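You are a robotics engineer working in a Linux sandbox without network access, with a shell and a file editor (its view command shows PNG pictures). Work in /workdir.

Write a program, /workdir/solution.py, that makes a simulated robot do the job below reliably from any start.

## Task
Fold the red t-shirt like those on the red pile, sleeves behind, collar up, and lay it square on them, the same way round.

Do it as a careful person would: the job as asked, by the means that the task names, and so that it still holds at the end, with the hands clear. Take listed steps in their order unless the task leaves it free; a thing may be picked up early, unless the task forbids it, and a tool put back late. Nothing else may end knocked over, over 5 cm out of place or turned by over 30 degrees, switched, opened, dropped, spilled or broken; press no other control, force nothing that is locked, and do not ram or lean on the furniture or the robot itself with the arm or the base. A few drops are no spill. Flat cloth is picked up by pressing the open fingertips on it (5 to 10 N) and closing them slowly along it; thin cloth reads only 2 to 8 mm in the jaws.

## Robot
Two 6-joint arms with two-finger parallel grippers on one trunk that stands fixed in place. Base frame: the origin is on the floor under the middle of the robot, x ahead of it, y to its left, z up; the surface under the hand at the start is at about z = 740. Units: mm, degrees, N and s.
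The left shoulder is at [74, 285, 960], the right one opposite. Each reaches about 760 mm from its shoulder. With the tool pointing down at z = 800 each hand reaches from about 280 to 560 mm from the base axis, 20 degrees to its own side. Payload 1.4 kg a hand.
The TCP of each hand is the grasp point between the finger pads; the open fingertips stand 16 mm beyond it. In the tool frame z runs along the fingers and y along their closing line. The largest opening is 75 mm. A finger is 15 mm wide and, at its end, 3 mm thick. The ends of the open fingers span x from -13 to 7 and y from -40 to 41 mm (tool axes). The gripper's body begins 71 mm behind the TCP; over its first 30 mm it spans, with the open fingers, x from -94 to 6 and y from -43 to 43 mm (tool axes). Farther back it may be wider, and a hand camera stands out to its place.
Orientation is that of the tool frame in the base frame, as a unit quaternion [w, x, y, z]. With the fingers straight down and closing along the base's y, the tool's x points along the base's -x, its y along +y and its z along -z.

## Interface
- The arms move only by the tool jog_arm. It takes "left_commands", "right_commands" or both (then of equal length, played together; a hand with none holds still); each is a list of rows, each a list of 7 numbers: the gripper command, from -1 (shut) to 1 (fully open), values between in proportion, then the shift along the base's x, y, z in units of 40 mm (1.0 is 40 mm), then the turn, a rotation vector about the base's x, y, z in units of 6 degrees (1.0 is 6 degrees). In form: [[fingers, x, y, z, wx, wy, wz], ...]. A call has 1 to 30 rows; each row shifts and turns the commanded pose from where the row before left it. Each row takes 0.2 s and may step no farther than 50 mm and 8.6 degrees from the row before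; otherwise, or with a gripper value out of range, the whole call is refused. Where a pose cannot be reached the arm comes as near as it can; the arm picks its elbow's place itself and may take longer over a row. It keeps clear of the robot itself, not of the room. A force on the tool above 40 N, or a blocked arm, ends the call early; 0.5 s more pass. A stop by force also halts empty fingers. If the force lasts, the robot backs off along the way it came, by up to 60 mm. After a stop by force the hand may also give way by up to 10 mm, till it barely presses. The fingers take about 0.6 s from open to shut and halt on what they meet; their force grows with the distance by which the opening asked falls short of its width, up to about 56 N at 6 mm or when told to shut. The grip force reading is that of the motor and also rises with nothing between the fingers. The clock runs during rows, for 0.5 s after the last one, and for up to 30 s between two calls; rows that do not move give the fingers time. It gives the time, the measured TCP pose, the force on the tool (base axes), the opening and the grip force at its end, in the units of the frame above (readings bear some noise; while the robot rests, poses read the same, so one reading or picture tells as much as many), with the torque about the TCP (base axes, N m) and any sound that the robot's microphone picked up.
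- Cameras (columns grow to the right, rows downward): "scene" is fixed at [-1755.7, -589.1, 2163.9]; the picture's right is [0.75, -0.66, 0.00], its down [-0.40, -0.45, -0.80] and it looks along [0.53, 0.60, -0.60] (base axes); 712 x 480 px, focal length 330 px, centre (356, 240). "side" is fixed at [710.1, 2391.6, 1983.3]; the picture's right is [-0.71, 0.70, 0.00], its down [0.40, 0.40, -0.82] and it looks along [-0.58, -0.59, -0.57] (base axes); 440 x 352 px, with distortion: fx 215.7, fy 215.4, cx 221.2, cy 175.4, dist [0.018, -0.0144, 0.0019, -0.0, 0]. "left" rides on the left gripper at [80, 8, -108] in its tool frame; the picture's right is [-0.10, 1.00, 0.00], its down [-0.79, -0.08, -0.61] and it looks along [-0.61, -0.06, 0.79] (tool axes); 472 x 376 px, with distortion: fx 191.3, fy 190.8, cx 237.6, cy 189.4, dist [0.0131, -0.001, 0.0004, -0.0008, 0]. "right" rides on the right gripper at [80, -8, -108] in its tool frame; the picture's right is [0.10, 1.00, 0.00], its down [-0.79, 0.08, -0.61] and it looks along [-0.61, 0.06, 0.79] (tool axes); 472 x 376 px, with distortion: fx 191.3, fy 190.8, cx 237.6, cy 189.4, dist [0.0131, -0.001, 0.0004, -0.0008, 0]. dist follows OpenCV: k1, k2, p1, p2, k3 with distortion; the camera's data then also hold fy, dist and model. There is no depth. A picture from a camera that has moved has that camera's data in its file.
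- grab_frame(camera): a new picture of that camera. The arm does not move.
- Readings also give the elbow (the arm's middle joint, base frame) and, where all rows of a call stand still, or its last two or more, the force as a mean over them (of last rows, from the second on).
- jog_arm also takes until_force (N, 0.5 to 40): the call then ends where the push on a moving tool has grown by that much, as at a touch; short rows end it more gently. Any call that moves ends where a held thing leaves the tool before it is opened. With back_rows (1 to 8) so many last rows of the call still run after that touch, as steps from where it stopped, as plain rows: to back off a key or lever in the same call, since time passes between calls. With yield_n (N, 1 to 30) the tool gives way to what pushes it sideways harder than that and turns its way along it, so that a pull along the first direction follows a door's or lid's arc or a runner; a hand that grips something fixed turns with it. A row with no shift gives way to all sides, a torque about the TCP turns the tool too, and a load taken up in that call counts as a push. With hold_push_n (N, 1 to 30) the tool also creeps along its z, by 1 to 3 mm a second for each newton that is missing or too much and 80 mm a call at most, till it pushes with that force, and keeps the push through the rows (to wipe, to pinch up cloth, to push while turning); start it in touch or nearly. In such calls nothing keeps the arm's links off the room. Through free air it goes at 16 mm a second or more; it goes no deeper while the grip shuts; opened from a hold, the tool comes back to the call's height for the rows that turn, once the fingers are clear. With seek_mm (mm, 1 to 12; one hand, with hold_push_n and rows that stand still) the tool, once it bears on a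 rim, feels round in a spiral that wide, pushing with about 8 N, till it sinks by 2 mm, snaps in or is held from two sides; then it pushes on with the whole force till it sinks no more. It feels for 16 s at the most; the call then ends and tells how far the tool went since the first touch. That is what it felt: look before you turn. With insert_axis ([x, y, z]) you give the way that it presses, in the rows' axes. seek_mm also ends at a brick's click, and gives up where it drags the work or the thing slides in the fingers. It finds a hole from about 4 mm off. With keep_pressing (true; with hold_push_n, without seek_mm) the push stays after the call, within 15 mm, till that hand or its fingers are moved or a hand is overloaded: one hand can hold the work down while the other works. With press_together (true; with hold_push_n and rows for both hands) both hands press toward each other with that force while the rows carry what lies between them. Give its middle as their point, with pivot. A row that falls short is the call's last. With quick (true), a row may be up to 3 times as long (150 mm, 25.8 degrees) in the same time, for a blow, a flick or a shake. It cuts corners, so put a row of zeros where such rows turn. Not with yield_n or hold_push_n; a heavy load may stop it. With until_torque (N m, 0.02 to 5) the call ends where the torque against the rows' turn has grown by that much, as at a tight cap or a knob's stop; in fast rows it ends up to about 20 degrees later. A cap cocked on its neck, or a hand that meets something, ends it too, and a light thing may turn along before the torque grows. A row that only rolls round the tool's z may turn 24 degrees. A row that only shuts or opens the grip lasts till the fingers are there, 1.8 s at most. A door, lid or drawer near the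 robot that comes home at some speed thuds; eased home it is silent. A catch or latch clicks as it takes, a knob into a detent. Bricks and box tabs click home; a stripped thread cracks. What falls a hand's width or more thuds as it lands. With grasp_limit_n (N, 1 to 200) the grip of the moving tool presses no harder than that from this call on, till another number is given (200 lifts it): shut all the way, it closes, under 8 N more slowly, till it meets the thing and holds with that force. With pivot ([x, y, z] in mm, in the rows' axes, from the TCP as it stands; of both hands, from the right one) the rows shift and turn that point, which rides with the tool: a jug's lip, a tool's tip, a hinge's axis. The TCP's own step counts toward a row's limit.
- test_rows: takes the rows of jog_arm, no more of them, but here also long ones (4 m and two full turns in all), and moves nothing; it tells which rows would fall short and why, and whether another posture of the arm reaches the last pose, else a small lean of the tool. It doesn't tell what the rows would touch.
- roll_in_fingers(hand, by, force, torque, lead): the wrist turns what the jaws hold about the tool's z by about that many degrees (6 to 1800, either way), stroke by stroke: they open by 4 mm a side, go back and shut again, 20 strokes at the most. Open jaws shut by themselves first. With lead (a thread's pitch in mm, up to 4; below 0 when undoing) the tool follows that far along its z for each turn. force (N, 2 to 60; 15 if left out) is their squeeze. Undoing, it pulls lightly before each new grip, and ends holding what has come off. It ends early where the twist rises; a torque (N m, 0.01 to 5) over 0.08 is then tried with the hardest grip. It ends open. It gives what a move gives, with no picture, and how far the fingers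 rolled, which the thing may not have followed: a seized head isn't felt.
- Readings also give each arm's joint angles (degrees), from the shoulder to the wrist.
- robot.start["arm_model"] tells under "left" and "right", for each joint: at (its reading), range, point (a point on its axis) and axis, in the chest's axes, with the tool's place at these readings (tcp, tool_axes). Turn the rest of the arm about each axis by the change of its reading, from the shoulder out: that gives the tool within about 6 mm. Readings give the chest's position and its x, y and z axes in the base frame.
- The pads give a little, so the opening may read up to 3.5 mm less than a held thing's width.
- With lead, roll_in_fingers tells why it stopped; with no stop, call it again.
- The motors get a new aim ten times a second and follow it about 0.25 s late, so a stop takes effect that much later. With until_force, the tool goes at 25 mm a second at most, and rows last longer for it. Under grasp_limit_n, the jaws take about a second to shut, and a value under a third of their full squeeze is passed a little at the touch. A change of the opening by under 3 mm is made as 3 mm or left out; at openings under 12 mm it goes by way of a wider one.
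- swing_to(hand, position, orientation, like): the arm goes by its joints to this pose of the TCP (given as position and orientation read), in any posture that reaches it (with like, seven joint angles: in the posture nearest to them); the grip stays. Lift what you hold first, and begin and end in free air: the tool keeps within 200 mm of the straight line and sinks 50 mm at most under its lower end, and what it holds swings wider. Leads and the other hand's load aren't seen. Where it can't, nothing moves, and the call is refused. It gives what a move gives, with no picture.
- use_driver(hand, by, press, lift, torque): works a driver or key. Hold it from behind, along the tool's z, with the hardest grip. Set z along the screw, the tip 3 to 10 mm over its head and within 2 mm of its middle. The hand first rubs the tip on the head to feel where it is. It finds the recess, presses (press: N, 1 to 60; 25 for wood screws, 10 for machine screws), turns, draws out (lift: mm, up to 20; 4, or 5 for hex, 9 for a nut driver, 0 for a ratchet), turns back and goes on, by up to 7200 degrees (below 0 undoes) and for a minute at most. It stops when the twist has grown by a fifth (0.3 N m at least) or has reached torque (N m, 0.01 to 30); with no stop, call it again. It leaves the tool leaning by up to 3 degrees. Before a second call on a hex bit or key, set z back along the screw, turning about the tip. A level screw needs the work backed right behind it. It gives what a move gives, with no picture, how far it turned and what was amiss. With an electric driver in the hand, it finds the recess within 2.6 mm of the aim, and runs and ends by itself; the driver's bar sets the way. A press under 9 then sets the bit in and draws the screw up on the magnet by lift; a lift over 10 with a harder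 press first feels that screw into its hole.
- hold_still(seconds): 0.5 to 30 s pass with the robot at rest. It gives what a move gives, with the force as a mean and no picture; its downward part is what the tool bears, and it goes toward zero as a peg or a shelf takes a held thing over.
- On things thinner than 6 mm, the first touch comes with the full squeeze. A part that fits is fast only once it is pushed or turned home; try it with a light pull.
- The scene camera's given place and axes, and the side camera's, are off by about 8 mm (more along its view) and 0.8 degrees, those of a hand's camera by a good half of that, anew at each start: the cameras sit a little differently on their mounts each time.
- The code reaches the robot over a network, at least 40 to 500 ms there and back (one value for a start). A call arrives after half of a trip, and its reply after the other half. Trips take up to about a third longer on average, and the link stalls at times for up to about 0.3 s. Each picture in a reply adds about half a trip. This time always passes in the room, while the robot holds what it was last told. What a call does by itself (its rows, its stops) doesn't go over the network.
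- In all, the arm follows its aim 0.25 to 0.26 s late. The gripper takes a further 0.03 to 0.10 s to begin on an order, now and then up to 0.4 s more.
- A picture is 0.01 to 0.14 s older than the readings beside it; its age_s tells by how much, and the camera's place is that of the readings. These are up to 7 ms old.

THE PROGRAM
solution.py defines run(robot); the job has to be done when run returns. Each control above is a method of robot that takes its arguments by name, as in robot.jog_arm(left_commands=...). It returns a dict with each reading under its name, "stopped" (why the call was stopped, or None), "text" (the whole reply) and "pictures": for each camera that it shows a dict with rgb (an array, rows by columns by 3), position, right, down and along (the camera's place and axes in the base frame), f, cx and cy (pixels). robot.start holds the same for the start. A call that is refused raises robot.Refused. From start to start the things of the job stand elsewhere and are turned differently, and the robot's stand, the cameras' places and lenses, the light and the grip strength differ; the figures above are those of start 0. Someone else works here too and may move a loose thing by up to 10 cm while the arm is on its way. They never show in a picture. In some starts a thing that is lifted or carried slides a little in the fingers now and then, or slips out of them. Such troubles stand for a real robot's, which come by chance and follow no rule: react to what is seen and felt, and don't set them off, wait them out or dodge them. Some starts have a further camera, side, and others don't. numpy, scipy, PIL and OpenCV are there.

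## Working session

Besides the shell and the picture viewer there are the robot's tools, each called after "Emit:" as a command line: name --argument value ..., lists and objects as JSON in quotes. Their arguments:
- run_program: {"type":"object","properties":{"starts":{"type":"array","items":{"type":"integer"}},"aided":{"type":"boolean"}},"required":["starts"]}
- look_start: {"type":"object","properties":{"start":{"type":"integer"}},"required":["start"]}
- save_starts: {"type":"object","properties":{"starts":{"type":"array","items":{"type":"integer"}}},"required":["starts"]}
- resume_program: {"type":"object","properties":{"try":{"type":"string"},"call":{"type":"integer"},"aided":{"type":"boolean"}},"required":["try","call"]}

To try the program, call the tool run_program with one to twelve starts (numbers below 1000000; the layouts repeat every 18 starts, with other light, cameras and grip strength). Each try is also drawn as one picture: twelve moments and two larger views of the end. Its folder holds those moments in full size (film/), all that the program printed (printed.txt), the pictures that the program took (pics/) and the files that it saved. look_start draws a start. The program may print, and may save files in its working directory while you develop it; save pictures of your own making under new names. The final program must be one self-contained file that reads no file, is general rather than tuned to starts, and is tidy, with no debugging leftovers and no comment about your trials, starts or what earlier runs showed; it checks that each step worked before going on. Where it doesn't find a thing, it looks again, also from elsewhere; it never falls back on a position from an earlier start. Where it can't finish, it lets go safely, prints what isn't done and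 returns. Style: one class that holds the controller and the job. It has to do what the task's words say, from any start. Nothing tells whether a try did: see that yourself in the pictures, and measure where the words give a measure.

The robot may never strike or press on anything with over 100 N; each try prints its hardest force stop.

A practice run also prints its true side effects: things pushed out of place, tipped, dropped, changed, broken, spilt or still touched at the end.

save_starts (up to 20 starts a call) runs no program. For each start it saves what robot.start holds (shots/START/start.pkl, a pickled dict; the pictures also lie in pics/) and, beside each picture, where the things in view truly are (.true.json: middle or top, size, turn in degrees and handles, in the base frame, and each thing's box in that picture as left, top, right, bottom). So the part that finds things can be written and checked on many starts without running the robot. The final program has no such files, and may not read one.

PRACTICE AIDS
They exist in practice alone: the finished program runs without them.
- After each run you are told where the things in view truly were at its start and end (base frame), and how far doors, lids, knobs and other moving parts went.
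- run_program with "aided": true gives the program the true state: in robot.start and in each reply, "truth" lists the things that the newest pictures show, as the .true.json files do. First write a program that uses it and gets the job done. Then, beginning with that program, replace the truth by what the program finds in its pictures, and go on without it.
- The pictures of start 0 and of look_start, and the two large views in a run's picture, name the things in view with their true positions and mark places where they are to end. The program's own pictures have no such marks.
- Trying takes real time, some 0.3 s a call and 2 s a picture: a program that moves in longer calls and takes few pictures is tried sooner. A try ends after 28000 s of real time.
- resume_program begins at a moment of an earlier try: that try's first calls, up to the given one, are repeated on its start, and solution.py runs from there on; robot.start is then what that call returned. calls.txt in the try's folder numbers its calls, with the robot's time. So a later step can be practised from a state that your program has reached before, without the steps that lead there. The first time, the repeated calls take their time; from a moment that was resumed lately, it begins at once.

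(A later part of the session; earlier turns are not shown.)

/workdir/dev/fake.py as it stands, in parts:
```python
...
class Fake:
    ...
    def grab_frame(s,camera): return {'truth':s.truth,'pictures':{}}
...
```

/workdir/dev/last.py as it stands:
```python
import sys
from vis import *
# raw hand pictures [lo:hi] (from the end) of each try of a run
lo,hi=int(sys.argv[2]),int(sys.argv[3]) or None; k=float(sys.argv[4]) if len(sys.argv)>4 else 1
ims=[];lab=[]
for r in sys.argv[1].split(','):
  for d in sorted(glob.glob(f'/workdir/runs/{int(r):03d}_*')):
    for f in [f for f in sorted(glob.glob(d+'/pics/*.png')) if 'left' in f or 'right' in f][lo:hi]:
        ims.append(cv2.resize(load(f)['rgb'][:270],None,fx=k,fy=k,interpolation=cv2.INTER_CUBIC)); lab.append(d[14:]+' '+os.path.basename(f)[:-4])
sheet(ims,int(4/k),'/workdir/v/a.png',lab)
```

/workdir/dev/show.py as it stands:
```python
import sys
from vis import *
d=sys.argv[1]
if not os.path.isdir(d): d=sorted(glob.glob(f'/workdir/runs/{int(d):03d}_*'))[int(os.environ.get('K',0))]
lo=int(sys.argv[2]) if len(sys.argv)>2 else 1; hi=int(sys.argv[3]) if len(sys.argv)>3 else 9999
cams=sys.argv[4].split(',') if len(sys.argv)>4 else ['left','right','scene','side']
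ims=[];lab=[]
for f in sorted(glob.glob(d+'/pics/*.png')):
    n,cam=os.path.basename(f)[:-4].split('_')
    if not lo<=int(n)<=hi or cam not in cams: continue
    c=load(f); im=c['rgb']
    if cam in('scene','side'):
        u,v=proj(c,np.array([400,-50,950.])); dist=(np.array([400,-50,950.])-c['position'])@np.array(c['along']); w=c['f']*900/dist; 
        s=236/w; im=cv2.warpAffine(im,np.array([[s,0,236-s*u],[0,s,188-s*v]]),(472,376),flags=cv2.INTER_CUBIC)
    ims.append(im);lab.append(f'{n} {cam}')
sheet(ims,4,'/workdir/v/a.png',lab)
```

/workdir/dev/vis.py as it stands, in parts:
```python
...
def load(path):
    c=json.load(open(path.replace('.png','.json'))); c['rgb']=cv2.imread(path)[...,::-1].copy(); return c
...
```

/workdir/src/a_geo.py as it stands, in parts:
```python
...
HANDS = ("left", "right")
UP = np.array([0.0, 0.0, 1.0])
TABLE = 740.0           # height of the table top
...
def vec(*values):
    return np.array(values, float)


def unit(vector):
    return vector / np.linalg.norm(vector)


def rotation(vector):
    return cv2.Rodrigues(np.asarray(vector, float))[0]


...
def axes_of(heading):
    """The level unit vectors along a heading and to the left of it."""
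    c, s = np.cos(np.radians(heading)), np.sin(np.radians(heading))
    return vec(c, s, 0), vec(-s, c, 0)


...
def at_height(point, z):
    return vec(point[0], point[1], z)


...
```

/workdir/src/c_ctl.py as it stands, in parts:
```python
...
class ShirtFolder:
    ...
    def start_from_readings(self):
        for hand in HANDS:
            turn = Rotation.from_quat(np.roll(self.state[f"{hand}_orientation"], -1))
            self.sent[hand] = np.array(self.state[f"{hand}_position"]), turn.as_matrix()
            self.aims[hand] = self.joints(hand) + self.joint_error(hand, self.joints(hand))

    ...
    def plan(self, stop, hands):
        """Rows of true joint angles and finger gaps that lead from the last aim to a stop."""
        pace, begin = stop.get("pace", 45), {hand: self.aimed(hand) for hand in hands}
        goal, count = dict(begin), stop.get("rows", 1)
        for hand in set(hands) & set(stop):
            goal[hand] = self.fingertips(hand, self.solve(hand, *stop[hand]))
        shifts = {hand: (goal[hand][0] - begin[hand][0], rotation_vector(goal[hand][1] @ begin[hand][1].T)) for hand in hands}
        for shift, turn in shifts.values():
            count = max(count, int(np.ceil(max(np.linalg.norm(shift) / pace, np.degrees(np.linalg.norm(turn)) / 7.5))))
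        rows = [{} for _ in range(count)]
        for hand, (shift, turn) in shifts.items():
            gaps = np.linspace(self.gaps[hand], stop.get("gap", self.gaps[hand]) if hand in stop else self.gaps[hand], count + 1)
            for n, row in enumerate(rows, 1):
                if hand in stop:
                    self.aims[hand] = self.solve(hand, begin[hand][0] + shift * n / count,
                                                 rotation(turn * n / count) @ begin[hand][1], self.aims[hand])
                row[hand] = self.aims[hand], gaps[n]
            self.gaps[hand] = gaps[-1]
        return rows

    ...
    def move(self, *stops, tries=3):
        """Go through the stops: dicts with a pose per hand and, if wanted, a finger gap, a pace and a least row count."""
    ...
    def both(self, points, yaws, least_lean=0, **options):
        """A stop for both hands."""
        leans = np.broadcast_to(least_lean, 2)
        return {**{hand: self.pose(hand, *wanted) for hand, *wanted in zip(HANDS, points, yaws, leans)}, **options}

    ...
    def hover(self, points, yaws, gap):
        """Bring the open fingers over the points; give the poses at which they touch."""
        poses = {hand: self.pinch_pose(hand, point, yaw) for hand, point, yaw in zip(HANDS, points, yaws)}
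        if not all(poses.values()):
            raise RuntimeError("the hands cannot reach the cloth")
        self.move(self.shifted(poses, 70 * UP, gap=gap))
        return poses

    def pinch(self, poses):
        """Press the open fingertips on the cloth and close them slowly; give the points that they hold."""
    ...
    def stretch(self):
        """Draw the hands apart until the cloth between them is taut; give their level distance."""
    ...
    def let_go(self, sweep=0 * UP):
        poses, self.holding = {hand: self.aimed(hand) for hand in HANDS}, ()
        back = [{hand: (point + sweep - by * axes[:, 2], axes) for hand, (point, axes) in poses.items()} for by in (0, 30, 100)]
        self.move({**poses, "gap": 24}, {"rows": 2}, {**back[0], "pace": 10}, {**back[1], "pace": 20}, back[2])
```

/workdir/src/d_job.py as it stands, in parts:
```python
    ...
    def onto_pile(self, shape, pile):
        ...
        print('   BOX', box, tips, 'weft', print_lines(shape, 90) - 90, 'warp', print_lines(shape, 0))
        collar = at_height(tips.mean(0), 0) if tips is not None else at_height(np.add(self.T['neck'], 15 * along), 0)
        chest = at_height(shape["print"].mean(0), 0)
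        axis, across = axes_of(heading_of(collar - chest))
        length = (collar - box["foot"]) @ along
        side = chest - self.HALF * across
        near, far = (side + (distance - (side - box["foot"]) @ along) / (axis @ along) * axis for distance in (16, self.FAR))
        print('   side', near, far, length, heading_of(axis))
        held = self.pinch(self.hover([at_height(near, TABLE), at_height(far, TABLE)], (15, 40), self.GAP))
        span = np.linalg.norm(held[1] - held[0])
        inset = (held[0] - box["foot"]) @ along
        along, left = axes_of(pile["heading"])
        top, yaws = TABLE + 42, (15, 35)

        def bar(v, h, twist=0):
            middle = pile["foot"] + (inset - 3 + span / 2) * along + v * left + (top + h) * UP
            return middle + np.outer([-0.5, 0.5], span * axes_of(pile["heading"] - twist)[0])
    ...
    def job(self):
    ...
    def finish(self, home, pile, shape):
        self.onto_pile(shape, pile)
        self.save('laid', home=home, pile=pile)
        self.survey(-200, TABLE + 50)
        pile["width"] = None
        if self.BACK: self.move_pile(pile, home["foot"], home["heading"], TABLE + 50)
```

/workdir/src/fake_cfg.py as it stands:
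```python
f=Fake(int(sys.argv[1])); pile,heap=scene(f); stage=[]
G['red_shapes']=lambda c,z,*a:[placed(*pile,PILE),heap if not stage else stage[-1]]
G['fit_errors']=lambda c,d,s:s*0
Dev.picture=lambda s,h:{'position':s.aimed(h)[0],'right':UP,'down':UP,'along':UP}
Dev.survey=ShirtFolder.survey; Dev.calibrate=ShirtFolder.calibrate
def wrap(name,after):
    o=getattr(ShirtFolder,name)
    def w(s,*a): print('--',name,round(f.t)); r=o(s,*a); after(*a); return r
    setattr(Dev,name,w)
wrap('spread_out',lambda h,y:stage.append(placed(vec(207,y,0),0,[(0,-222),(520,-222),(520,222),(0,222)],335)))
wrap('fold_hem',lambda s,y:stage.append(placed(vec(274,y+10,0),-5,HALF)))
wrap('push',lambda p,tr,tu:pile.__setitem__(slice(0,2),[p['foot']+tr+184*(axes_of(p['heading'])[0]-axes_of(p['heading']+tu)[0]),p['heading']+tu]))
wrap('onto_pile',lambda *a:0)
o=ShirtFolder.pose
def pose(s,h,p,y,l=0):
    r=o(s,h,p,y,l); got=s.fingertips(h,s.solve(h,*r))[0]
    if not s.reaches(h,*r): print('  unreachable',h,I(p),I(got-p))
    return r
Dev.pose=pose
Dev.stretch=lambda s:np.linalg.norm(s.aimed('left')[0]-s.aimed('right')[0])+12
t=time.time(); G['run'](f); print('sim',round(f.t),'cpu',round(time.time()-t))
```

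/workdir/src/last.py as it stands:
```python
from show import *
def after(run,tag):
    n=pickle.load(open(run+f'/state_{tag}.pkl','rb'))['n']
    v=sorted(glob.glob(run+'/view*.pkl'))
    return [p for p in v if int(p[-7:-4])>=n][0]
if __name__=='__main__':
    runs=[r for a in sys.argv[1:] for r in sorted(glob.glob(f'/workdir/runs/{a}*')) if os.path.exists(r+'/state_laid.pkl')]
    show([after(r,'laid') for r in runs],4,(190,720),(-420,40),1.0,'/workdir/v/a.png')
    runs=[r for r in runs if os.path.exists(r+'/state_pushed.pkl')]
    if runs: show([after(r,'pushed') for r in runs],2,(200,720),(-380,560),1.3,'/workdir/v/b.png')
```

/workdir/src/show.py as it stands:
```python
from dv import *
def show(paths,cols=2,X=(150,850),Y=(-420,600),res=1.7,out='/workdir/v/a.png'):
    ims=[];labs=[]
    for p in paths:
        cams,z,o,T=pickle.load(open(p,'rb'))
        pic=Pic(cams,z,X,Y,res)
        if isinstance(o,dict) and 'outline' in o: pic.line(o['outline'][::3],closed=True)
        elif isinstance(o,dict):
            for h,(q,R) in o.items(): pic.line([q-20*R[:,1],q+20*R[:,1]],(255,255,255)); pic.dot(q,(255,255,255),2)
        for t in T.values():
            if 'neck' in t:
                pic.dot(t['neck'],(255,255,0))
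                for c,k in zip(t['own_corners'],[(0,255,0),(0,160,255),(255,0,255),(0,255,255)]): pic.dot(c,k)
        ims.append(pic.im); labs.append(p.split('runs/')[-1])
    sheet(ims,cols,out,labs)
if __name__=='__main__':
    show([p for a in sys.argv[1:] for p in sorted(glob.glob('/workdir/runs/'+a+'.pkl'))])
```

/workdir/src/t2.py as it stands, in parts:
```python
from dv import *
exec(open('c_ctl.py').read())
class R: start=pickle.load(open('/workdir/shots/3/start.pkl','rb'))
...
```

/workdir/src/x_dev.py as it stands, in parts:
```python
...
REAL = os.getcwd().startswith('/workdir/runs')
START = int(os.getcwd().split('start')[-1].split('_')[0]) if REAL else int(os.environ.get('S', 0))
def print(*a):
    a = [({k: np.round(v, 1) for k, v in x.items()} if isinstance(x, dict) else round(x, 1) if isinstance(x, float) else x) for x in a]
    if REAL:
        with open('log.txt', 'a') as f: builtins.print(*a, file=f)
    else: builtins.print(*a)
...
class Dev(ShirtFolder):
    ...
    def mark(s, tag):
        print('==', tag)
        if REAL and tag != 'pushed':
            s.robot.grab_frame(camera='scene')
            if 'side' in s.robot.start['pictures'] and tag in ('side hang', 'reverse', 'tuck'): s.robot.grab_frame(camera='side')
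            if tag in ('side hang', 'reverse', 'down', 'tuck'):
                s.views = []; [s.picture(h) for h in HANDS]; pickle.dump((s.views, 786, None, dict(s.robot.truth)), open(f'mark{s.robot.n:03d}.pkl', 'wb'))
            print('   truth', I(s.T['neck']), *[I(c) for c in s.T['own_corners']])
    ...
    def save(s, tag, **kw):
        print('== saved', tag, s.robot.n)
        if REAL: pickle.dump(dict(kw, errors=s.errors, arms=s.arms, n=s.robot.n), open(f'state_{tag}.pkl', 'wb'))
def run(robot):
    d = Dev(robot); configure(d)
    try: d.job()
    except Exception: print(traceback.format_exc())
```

View /workdir/v/a.png

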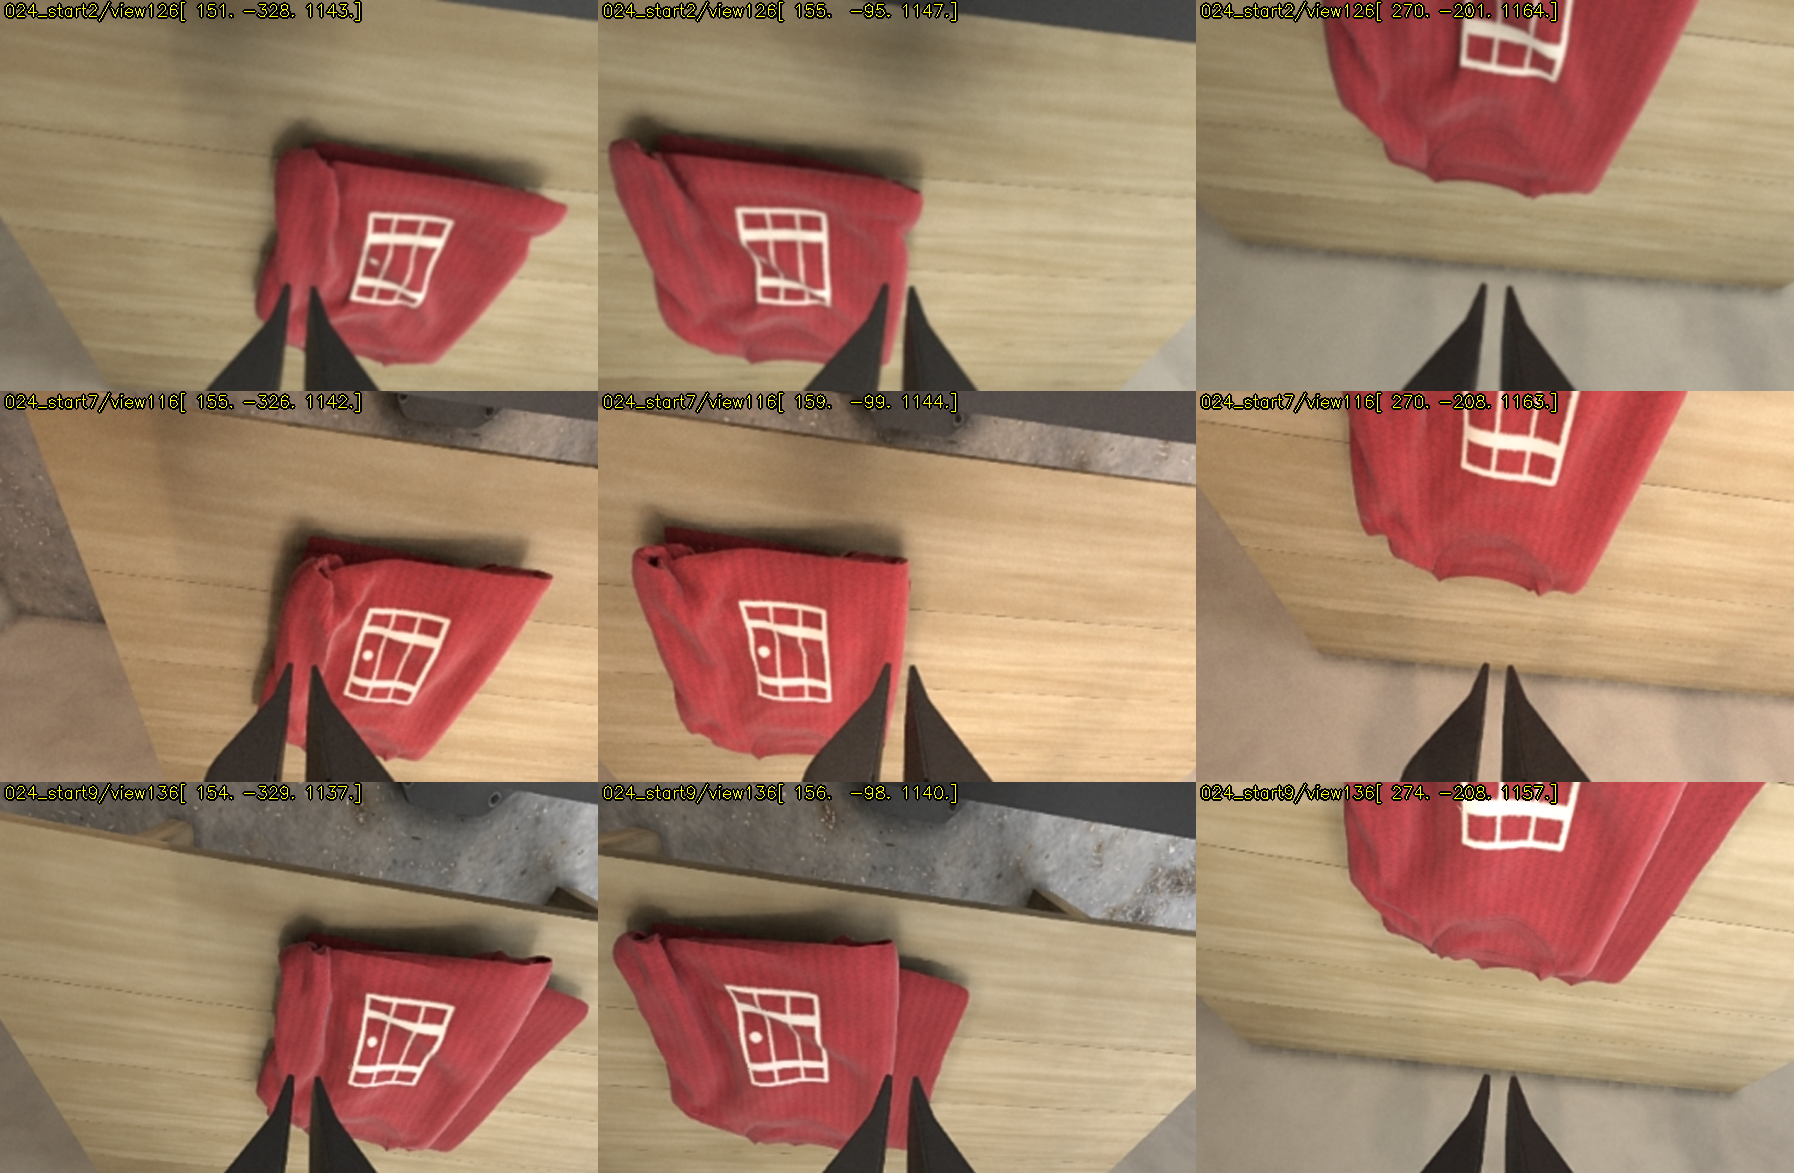

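View /workdir/v/b.png

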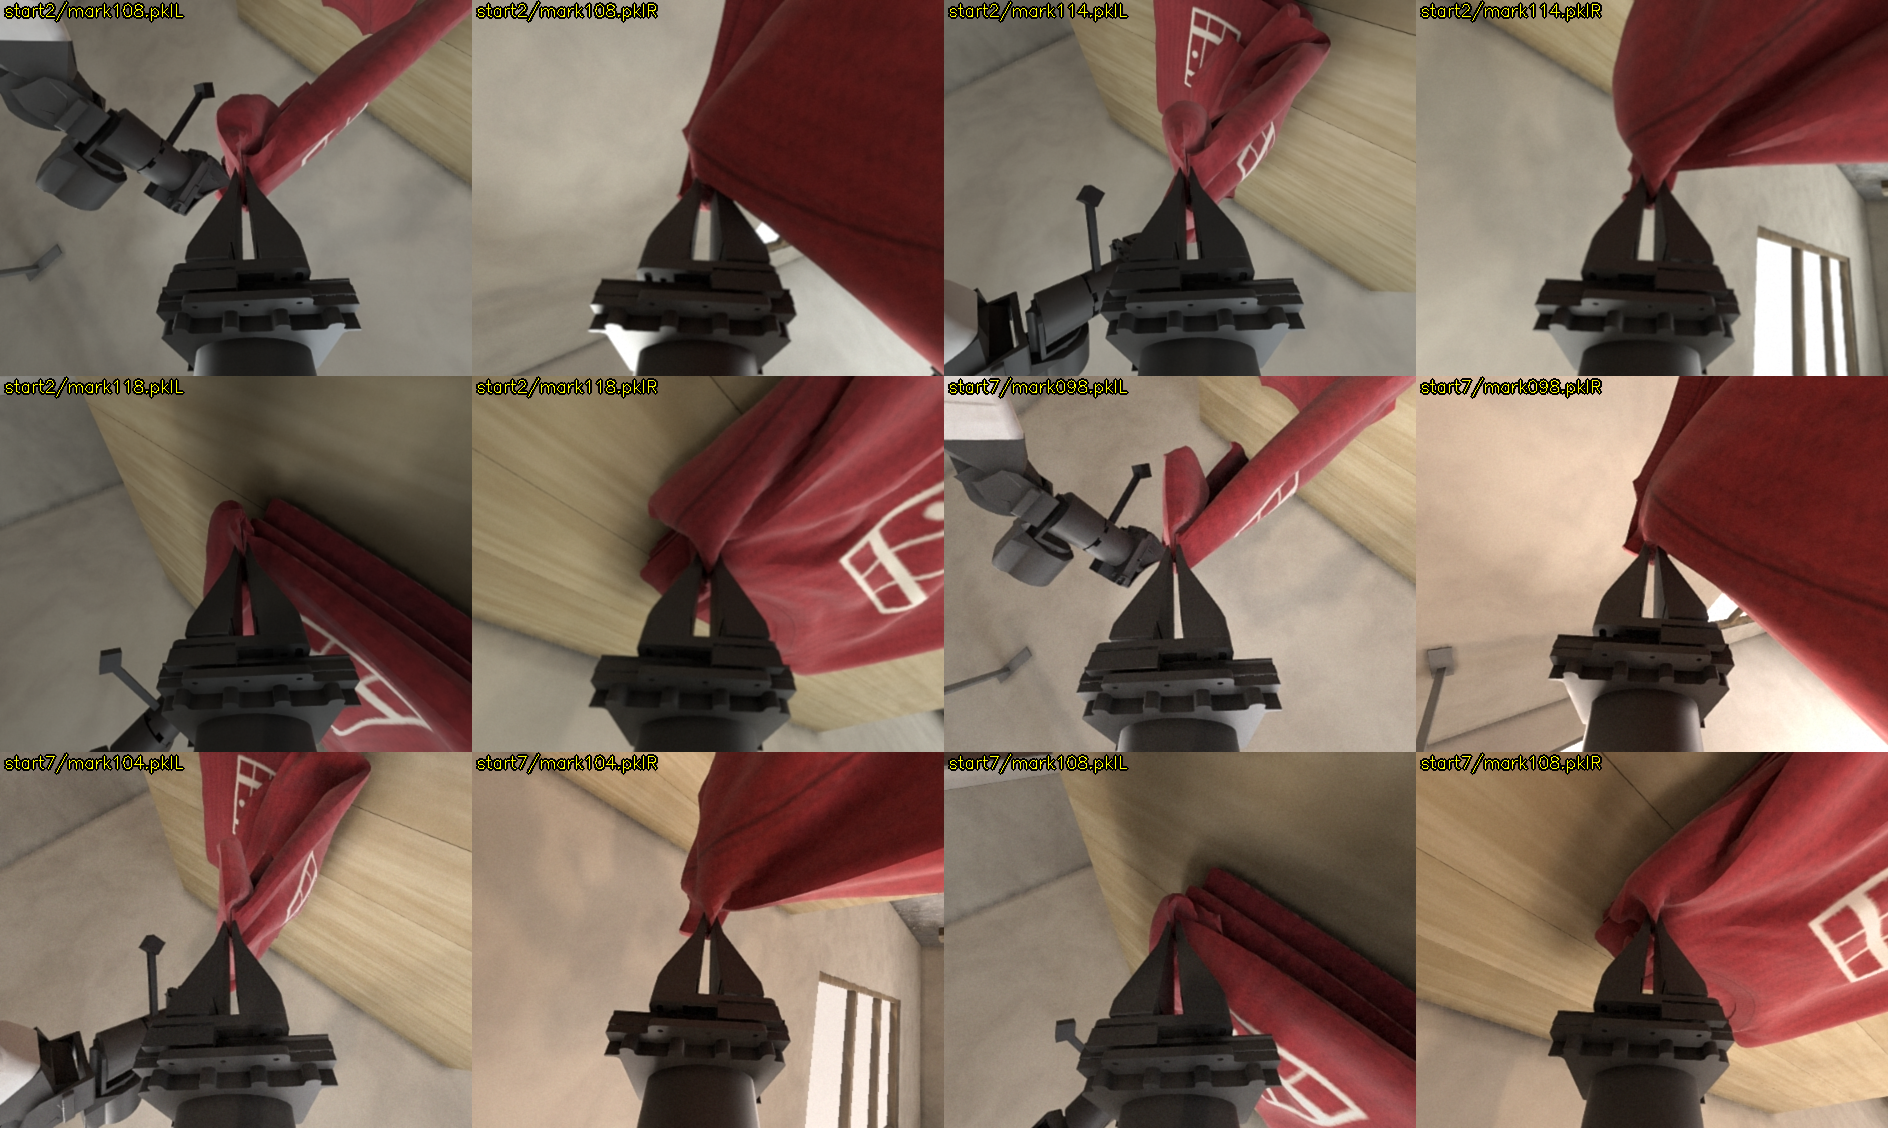

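```bash
cd /workdir/src; python3 - <<'E'
s=open('c_ctl.py').read()
s=s.replace("""            gaps = np.linspace(self.gaps[hand], stop.get("gap", self.gaps[hand]) if hand in stop else self.gaps[hand], count + 1)
""","""            wanted = np.broadcast_to(stop.get("gap", self.gaps[hand]), 2)[HANDS.index(hand)]
            gaps = np.linspace(self.gaps[hand], wanted if hand in stop else self.gaps[hand], count + 1)
""")
open('c_ctl.py','w').write(s)
s=open('d_job.py').read()
a=s.index("        held = self.pinch(self.hover([at_height(near, TABLE)"); b=s.index("    def job")
s=s[:a]+'''        poses = self.hover([at_height(near, TABLE), at_height(far, TABLE)], (15, 40), self.GAP)
        held = self.pinch(poses)
        span = np.linalg.norm(held[1] - held[0])
        inset = (held[0] - box["foot"]) @ along
        along, left = axes_of(pile["heading"])
        top, yaws = TABLE + 42, (15, 35)
        loop = (self.GAP[1] - self.GAP[0]) / 2

        def bar(v, h, twist=0):
            middle = pile["foot"] + (inset - 3 + span / 2) * along + v * left + (top + h) * UP
            return middle + np.outer([-0.5, 0.5], span * axes_of(pile["heading"] - twist)[0])

        def stop(v, h, share, **options):
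            way = unit(vec(0, 0, -(1 - share)) + share * left)
            result = self.both(bar(v, h) + [0 * UP, loop * way], yaws, (self.LEAN, 0), **options)
            result["right"] = result["right"][0], rotation(np.radians(share * self.TILT) * along) @ result["right"][1]
            return result

        sag = np.array([0 * UP, -loop * UP])
        self.move(self.both(held + [0, 20, 150], yaws), self.both(bar(310, 400, 10) + sag, yaws), self.both(bar(170, 545, 16) + sag, (15, 45)))
        span = self.stretch()
        self.mark('side hang')
        self.move(self.both(bar(-40, 550, 18) + sag, (15, 45), pace=30), {"rows": 5},
                  self.both(bar(-30, 500, 16) + sag, (15, 45), pace=25), self.both(bar(20, 425, 10) + sag, (15, 40), pace=25),
                  self.both(bar(82, 355, 4) + sag, yaws, (self.LEAN, 0), pace=25), stop(*self.TURN, 0, pace=20), {"rows": 3})
        self.mark('reverse')
        self.save('reverse')
        self.move(*[stop(v, h, min(1, (self.TURN[0] - v) / 200), pace=25 if h > 80 else 15) for v, h in self.PATH])
        self.mark('down')
        v, h = self.PATH[-1]
        self.holding = ()
        self.move(stop(v, h, 1, gap=self.OPEN), {"rows": 2}, *[stop(v, h, 1, pace=10) for v, h in self.SWEEP])
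        self.let_go()

'''+s[b:]
open('d_job.py','w').write(s)
s=open('x_dev.py').read()
a=s.index("def run(robot):")
s=s[:a]+'''RUN = int(os.getcwd().split('runs/')[-1][:3]) if REAL else int(os.environ.get('R', 0))
def run(robot):
    st = pickle.load(open(f'/workdir/runs/{RESUME}_start{START}/state_pushed.pkl', 'rb')) if RESUME and REAL else None
    if st and 'arm_model' not in robot.start:
        robot.start['arm_model'] = pickle.load(open(f'/workdir/shots/{START}/start.pkl', 'rb'))['arm_model']
    d = Dev(robot); configure(d)
    try:
        if st:
            d.errors, d.arms, d.robot.n = st['errors'], st['arms'], st['n']; d.start_from_readings(); d.gaps = {h: 8 for h in HANDS}
            d.robot.grab_frame(camera='scene')
            d.finish(st['home'], st['pile'], st['shape'])
        else: d.job()
    except Exception: print(traceback.format_exc())
'''
open('x_dev.py','w').write(s)
E
cat > y_cfg.py <<'E'
RESUME = '024'
def configure(d):
    d.D, d.SHEAR, d.HALF, d.TURN, d.TWIST, d.FAR = 66, 60, 140, (150, 288), 2, 262
    d.BACK, d.LEAN, d.GAP, d.TILT, d.OPEN = False, 45, (40, 72), 30, 16
    d.PATH = [(110, 255), (50, 180), (0, 105), (-35, 58), (-75, 42), (-120, 28)]
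    d.SWEEP = [(-160, 20)]
    if START == 2:
        d.PATH = [(110, 255), (60, 170), (25, 95), (0, 55), (-60, 42), (-125, 32), (-128, 20)]
        d.SWEEP = [(-140, 20)]
E
sh ../mk; python3 fake.py 7 | sed -n '/onto_pile/,$p' | cut -c1-200; tail -5 ../runs/024_start7/calls.txt; sed -n 85,90p ../runs/024_start7/calls.txt | cut -c1-150
```

```text
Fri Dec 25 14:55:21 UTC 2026
-- onto_pile 110
   BOX {'heading': -5.0, 'foot': array([274., 250.,   0.]), 'width': 444.0, 'length': 349.1} [[627.8 288. ]
 [615.8 151.1]] weft 0.0 warp 0.0
   side [277.7 108.7   0. ] [522.8  87.6   0. ] 349.1 -4.9
[12: arm 73 body 68 table 121 dq 23] [274 112 826] [514 80 827]
   pinch at [274 112 740][15 0] [519 84 743][40 24]
== side hang
== reverse
== saved reverse 48
== down
== saved laid 51
[8: arm 507 body 166 table 222 dq 25] [258 330 1016] [254 -320 1046]
sim 146 cpu 25
112 229.1 s grab_frame
113 231.1 s jog_arm
114 231.3 s grab_frame
115 233.1 s jog_arm
116 233.2 s grab_frame
85 174.1 s grab_frame
86 175.9 s jog_arm
87 176.1 s grab_frame
88 180.9 s jog_arm
89 181.0 s grab_frame
90 181.3 s grab_frame
```

Emit:
resume_program --try "024_start7" --call 87 --aided true

```text
start 7: the program ran to its end; ended at 228 s after 29 calls; force stops 0; side effects: shirt pile was pushed out of place; picture: runs/025_start7/film.png
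truly, at the start (base frame, mm): red t-shirt middle [462.0, 115.0, 756.0], its own corners (two of the hem, then the upper outer ends) [[461.0, 505.0, 743.0], [600.0, 163.0, 742.0], [599.0, 34.0, 741.0], [529.0, -36.0, 741.0]], the middle of its top edge [317.0, -78.0, 746.0], 33% lying open; folded red t-shirt middle [477.0, -374.0, 769.0], turned -85.0 degrees; folded red t-shirt middle [480.0, -365.0, 749.0], turned -87.0 degrees
truly, at the end (base frame, mm): red t-shirt middle [446.0, -189.0, 794.0], its own corners (two of the hem, then the upper outer ends) [[566.0, -209.0, 781.0], [540.0, -285.0, 784.0], [500.0, -188.0, 797.0], [505.0, -192.0, 780.0]], the middle of its top edge [626.0, -191.0, 781.0], 27% lying open; folded red t-shirt middle [481.0, -200.0, 769.0], turned -94.0 degrees; folded red t-shirt middle [484.0, -206.0, 749.0], turned -96.0 degrees
```

Emit:
resume_program --try "024_start2" --call 98 --aided true

```text
start 2: the program ran to its end; ended at 236 s after 29 calls; force stops 0; side effects: shirt pile was pushed out of place; picture: runs/026_start2/film.png
truly, at the start (base frame, mm): red t-shirt middle [413.0, -25.0, 756.0], its own corners (two of the hem, then the upper outer ends) [[507.0, 354.0, 743.0], [558.0, -12.0, 742.0], [526.0, -137.0, 741.0], [441.0, -188.0, 741.0]], the middle of its top edge [225.0, -177.0, 746.0], 33% lying open
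truly, at the end (base frame, mm): red t-shirt middle [443.0, -199.0, 792.0], its own corners (two of the hem, then the upper outer ends) [[575.0, -183.0, 781.0], [526.0, -322.0, 795.0], [503.0, -219.0, 783.0], [485.0, -231.0, 780.0]], the middle of its top edge [626.0, -194.0, 781.0], 30% lying open; folded red t-shirt middle [483.0, -203.0, 769.0], turned -95.0 degrees; folded red t-shirt middle [484.0, -210.0, 749.0], turned -96.0 degrees
```

```bash
cd /workdir; ls -ld --time-style=full-iso runs/02[5-9]*; for r in runs/02[5-9]*; do echo $r; cut -c1-220 $r/log.txt; done
```

```text
drwxr-xr-x 4 agent agent 4096 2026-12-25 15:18:48.432668297 +0000 runs/025_start7
drwxr-xr-x 4 agent agent 4096 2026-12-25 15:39:36.060668297 +0000 runs/026_start2
runs/025_start7
   BOX {'heading': -4.7, 'foot': array([278.1, 248.3,   0. ]), 'width': 512.3, 'length': 350.1} [[631.6 275.6]
 [609.8 131.7]] weft -5.5 warp -7.5
   side [282.2 103.9   0. ] [526.6  74.1   0. ] 345.1 -7.0
   pinch at [278 107 740][15 0] [523 71 743][40 24]
#92 48s t185.2 stopped in row 10 (left hand): the held thing left the tool; the commanded pose is now the measured one l[282 104 745] e[3 -3 20] w20.7 r[534 83 758] e[11 11 29] w39.2 stopped in row 10 (left hand): the he
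#93 88s t188.5  l[284 102 742] e[5 -4 17] w2.0 r[531 82 753] e[8 11 24] w6.2
#94 135s t193.4  l[333 18 1319] e[5 2 -8] w2.0 r[555 -59 1299] e[-7 9 -12] w5.7
#95 143s t194.3  l[331 18 1316] e[9 0 -11] w2.0 r[558 -62 1301] e[-10 8 -9] w5.7
== side hang
   truth [621 -47 1200] [587 -52 915] [587 -44 1255] [490 -68 1118] [537 20 839]
#99 233s t203.5  l[323 -48 1075] e[3 -10 6] w2.0 r[555 -72 1060] e[-5 -18 6] w5.1
#100 245s t205.0  l[322 -37 1065] e[2 1 -6] w2.0 r[554 -60 1048] e[-5 -6 -6] w5.1
== reverse
   truth [634 -34 929] [565 -207 790] [571 -75 993] [496 -113 877] [505 -192 780]
== saved reverse 103
#104 314s t211.7  l[308 -305 811] e[5 2 1] w2.0 r[542 -306 808] e[-1 1 -3] w4.6
== down
   truth [628 -173 781] [566 -209 781] [540 -282 783] [500 -185 797] [505 -192 780]
== saved laid 109
   view116 [626 -191 781][566 -209 781] [540 -285 784] [500 -188 797] [505 -192 780] open 0.27 top 827.0 ('[481 -200 769]', -4.0) ('[484 -206 749]', -6.0)
runs/026_start2
   BOX {'heading': -3.7, 'foot': array([273.8, 236.5,   0. ]), 'width': 501.8, 'length': 347.5} [[623.7 263.5]
 [607.1 117.9]] weft -5.0 warp -6.5
   side [280.1  85.1   0. ] [525.   59.4   0. ] 343.8 -6.0
   pinch at [277 89 740][15 0] [521 56 743][40 21]
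#103 53s t195.5 stopped in row 10 (left hand): the held thing left the tool; the commanded pose is now the measured one l[278 86 747] e[2 -2 22] w20.8 r[525 60 751] e[4 4 24] w40.2 stopped in row 10 (left hand): the held
#104 102s t198.9  l[280 84 743] e[4 -4 18] w3.0 r[524 63 747] e[2 7 20] w8.4
#105 172s t203.8  l[331 22 1319] e[7 3 -8] w2.7 r[551 -56 1298] e[-2 8 -14] w8.1
#106 184s t204.7  l[327 23 1318] e[10 2 -9] w2.7 r[552 -58 1303] e[-7 8 -8] w8.1
== side hang
   truth [610 -60 1208] [596 -63 947] [558 -58 1291] [491 -48 1136] [528 -4 842]
#110 284s t213.3  l[315 -46 1076] e[0 -11 6] w2.4 r[547 -70 1062] e[-6 -18 7] w7.8
#111 295s t214.7  l[316 -37 1065] e[2 -2 -5] w2.4 r[549 -56 1048] e[-3 -6 -6] w7.8
== reverse
   truth [631 -44 936] [574 -183 781] [550 -64 1038] [496 -103 893] [487 -229 783]
== saved reverse 114
#115 380s t221.7  l[301 -312 803] e[6 1 1] w2.4 r[535 -315 801] e[1 -3 0] w7.8
== down
   truth [626 -189 781] [575 -183 781] [530 -320 797] [504 -219 784] [485 -231 780]
== saved laid 120
   view127 [626 -194 781][575 -183 781] [526 -322 795] [503 -219 783] [485 -231 780] open 0.3 top 823.0 ('[483 -203 769]', -5.0) ('[484 -210 749]', -6.0)
```

```bash
cd /workdir/src; python3 last.py 025 026; cat y_cfg.py; cat d_job.py
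```

```text
RESUME = '024'
def configure(d):
    d.D, d.SHEAR, d.HALF, d.TURN, d.TWIST, d.FAR = 66, 60, 140, (150, 288), 2, 262
    d.BACK, d.LEAN, d.GAP, d.TILT, d.OPEN = False, 45, (40, 72), 30, 16
    d.PATH = [(110, 255), (50, 180), (0, 105), (-35, 58), (-75, 42), (-120, 28)]
    d.SWEEP = [(-160, 20)]
    if START == 2:
        d.PATH = [(110, 255), (60, 170), (25, 95), (0, 55), (-60, 42), (-125, 32), (-128, 20)]
        d.SWEEP = [(-140, 20)]

    def survey(self, y, height, span=(-np.inf, np.inf)):
        """The red shape around this y, from three views of the nearer hand."""
        hand, other = HANDS if y > 0 else HANDS[::-1]
        side = np.sign(y)
        self.move({other: self.view_pose(other, 260, -side * 330, 1000)})
        places = [(255, side * np.clip(abs(y) + shift, 60, 540), 1030, 0, 3) for shift in (120, -120)] + [(408, y, 1090, 0, 28)]
        shapes = red_shapes([self.look(**{hand: place})[0] for place in places], height, span)
        return min(shapes, key=lambda shape: abs(shape["area"][:, 1].mean() - y))

    def bar(self, x, y, z, width, heading=0):
        return vec(x, y, z) + np.outer([0.5, -0.5], width * axes_of(heading)[1])

    def spread_out(self, heap, y):
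        (tip, hem, seam), (corner, hem2, seam2) = hem_corners(heap)
        yaws = vec(heading_of(seam) + 90, heading_of(hem2) - 90)
        for inward, most_lean in ((11, 36), (25, 39), (35, 42), (45, 45), (52, 48)):
            points = [at_height(tip + 10 * hem + 25 * seam, TABLE), at_height(corner + 22 * hem2 + inward * seam2, TABLE)]
            if self.pinch_pose("right", points[1], yaws[1], most_lean):
                break
        held = self.pinch(self.hover(points, yaws, 38))
        shear = self.SHEAR + 11 - inward
        print('   inward', inward)
        drop = np.array([-shear * UP, 0 * UP])
        self.move(self.both(held + [[0, -20, 150], [-40, -40, 150]], yaws + [20, 0]), self.both(self.bar(430, y, 1050, 350), (60, 10)),
                  self.both(self.bar(400, y, 1440, 390) + drop, (80, 0), 90))
        width = self.stretch()
        self.mark('hang')
        stops = [self.both(self.bar(x, y, z, width) + drop, (80, 0), 100, pace=30) for x, z in ((520, 1430), (620, 1405), (670, 1350), (700, 1230 + shear))]
        self.move(*stops, {"rows": 2})
        ends = self.bar(285, y, TABLE + 15, width) - [[0, 0, 0], [shear, 0, 0]]
        self.move(*self.laying(ends, vec(-1, 0, 0), (430, 430 + shear), (80, 0))[1:])
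        self.let_go()

    def fold_hem(self, shape, y):
        weft = print_lines(shape, 90) - 90
        along, left = axes_of(self.TWIST)
        middle = at_height(shape["print"].mean(0), TABLE)
        middle += (np.percentile(shape["print"] @ along[:2], 3) - middle @ along - self.D) * along
        print('   weft', weft, 'warp', print_lines(shape, 0))
        low, high = extent(shape, middle, left)
        print('   T1', middle, low, high, rectangle(shape))
        held = self.pinch(self.hover([middle + (high - 16) * left, middle + (low + 16) * left], (90, 90), 40))
        width = np.linalg.norm(held[0] - held[1])
        self.move(self.both(held + [0, 0, 160], (90, 90)), self.both(self.bar(540, y - 40, 1150, max(width, 395)), (80, 90)))
        width = self.stretch()
        self.mark('T1 hang')
        path = [(390, 385), (385, 350), (355, 303), (262, 270), (190, 212), (110, 128), (50, 58), (18, 20), (0, 0)]
        stops = [self.both(self.bar(280, y, TABLE + 12 + height, width, -5) + ahead * axes_of(-5)[0], (80, 90), pace=30 if ahead > 20 else 18)
                 for ahead, height in path]
        self.move(stops[0], {"rows": 4}, *stops[1:])
        self.let_go()

    def pushing_poses(self, contacts, side):
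        """Poses with the fingertips leading, low against the pile's side at these (point, heading), and the fingers' gap."""
        options = [(ahead, lead) for ahead in range(0, 49, 4) for lead in ([5, 2, -1, -4] if side > 0 else [5, 12, 20])]
        for ahead, lead in sorted(options, key=lambda option: option[0] + (4 if side > 0 else 1.5) * abs(option[1] - 5)):
            gap, poses = np.clip(8 / np.sin(np.radians(ahead + 0.1)), 14, 64), []
            for point, heading in contacts:
                along, left = axes_of(heading)
                axes = rotation(np.radians(side * lead) * along) @ rotation(-np.radians(ahead) * left) @ tool_axes(heading - 90 * side)
                lowest = min((axes @ [x, y * (gap / 2 + 3), 0])[2] for x in (-13, 7) for y in (-1, 1))
                poses.append((at_height(point - 7 * axes[:, 0], TABLE - lowest), axes))
            if all(self.reaches("right", *pose, 0.03 if side > 0 else 0.2) for pose in (poses[1], poses[-2])):
                print('   lean', ahead, lead, gap)
                return poses, gap
        return None

    def push(self, pile, travel, turn):
        begin = pile["foot"] + 184 * axes_of(pile["heading"])[0]
        along, left = axes_of(pile["heading"] + turn / 2)
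        side = np.sign(travel @ left)

        def contact(share, clear):
            heading = pile["heading"] + share * turn
            along, left = axes_of(heading)
            return begin + share * travel + offset * along - side * clear * left, heading

        for _ in range(8):
            offset = np.clip(-(travel @ along) / abs(travel @ left) * 140 + 125 ** 2 * np.radians(turn) / (travel @ left), -100, 100)
            found = self.pushing_poses([contact(0, 168), contact(0, 146)] + [contact(share, 132) for share in (0.25, 0.5, 0.75, 1)] + [contact(1, 160)], side)
            if found:
                break
            travel = travel + 0.12 * abs(travel @ left) * along
        else:
            raise RuntimeError("the right hand cannot reach the side of the pile")
        print('   push', begin, travel, turn, offset)
        poses, gap = found
        stops = [{"right": pose, "pace": 20} for pose in poses]
        self.move({"right": (poses[0][0] + 110 * UP, poses[0][1]), "gap": gap}, *stops[:-1], {"rows": 1})
        self.mark('pushed')
        self.move(stops[-1], {"right": (poses[-1][0] + 110 * UP, poses[-1][1])})

    def move_pile(self, pile, foot, heading, top):
        width = pile["width"]
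        for _ in range(6):
            along, left = axes_of(pile["heading"])
            travel = foot + 184 * axes_of(heading)[0] - pile["foot"] - 184 * along
            sideways = abs(travel @ left)
            if sideways < 20:
                break
            share = 1 / np.ceil(sideways / 170)
            travel = travel @ left * left + np.clip(1.3 * travel @ along, -0.5 * sideways, 0.5 * sideways) * along
            self.push(pile, share * travel, np.clip(share * (heading - pile["heading"]), -sideways / 8, sideways / 8))
            pile = self.find_pile(pile["foot"][1] + share * travel[1], top, width)
        return pile

    def find_pile(self, y, top=TABLE + 36, width=None):
        pile = rectangle(self.survey(y, top, (-np.inf, y + 200)))
        print('   PILE', pile)
        if width:
            pile["foot"] += (width - pile["width"]) / 2 * axes_of(pile["heading"])[1]
            pile["width"] = width
        return pile

    def onto_pile(self, shape, pile):
        box = rectangle(shape)
        along, left = axes_of(box["heading"])
        tips = collar_tips(shape, along, left)
        print('   BOX', box, tips, 'weft', print_lines(shape, 90) - 90, 'warp', print_lines(shape, 0))
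        collar = at_height(tips.mean(0), 0) if tips is not None else at_height(np.add(self.T['neck'], 15 * along), 0)
        chest = at_height(shape["print"].mean(0), 0)
        axis, across = axes_of(heading_of(collar - chest))
        length = (collar - box["foot"]) @ along
        side = chest - self.HALF * across
        near, far = (side + (distance - (side - box["foot"]) @ along) / (axis @ along) * axis for distance in (16, self.FAR))
        print('   side', near, far, length, heading_of(axis))
        poses = self.hover([at_height(near, TABLE), at_height(far, TABLE)], (15, 40), self.GAP)
        held = self.pinch(poses)
        span = np.linalg.norm(held[1] - held[0])
        inset = (held[0] - box["foot"]) @ along
        along, left = axes_of(pile["heading"])
        top, yaws = TABLE + 42, (15, 35)
        loop = (self.GAP[1] - self.GAP[0]) / 2

        def bar(v, h, twist=0):
            middle = pile["foot"] + (inset - 3 + span / 2) * along + v * left + (top + h) * UP
            return middle + np.outer([-0.5, 0.5], span * axes_of(pile["heading"] - twist)[0])

        def stop(v, h, share, **options):
            way = unit(vec(0, 0, -(1 - share)) + share * left)
            result = self.both(bar(v, h) + [0 * UP, loop * way], yaws, (self.LEAN, 0), **options)
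            result["right"] = result["right"][0], rotation(np.radians(share * self.TILT) * along) @ result["right"][1]
            return result

        sag = np.array([0 * UP, -loop * UP])
        self.move(self.both(held + [0, 20, 150], yaws), self.both(bar(310, 400, 10) + sag, yaws), self.both(bar(170, 545, 16) + sag, (15, 45)))
        span = self.stretch()
        self.mark('side hang')
        self.move(self.both(bar(-40, 550, 18) + sag, (15, 45), pace=30), {"rows": 5},
                  self.both(bar(-30, 500, 16) + sag, (15, 45), pace=25), self.both(bar(20, 425, 10) + sag, (15, 40), pace=25),
                  self.both(bar(82, 355, 4) + sag, yaws, (self.LEAN, 0), pace=25), stop(*self.TURN, 0, pace=20), {"rows": 3})
        self.mark('reverse')
        self.save('reverse')
        self.move(*[stop(v, h, min(1, (self.TURN[0] - v) / 200), pace=25 if h > 80 else 15) for v, h in self.PATH])
        self.mark('down')
        v, h = self.PATH[-1]
        self.holding = ()
        self.move(stop(v, h, 1, gap=self.OPEN), {"rows": 2}, *[stop(v, h, 1, pace=10) for v, h in self.SWEEP])
        self.let_go()

    def job(self):
        cameras = self.calibrate()
        shapes = red_shapes(cameras, TABLE + 4)
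        heap = max(shapes, key=lambda shape: shape["area"][:, 1].mean())
        home = rectangle(min(red_shapes(cameras, TABLE + 36), key=lambda shape: shape["area"][:, 1].mean()))
        print('   HOME', home)
        y = max(90, home["foot"][1] + 137 + 340 * max(0, np.sin(np.radians(home["heading"]))) + 310)
        self.spread_out(heap, y)
        self.save('spread', home=home, y=y)
        self.fold_hem(self.survey(y, TABLE + 5), 240)
        self.save('T1', home=home)
        pile = home = self.find_pile(home["foot"][1])
        pile = self.move_pile(pile, vec(290, -180, 0), -6, TABLE + 36)
        shape = self.survey(240, TABLE + 10, (pile["foot"][1] + 150, np.inf))
        self.save('pushed', home=home, pile=pile, shape=shape)
        self.finish(home, pile, shape)

    def finish(self, home, pile, shape):
        self.onto_pile(shape, pile)
        self.save('laid', home=home, pile=pile)
        self.survey(-200, TABLE + 50)
        pile["width"] = None
        if self.BACK: self.move_pile(pile, home["foot"], home["heading"], TABLE + 50)
```

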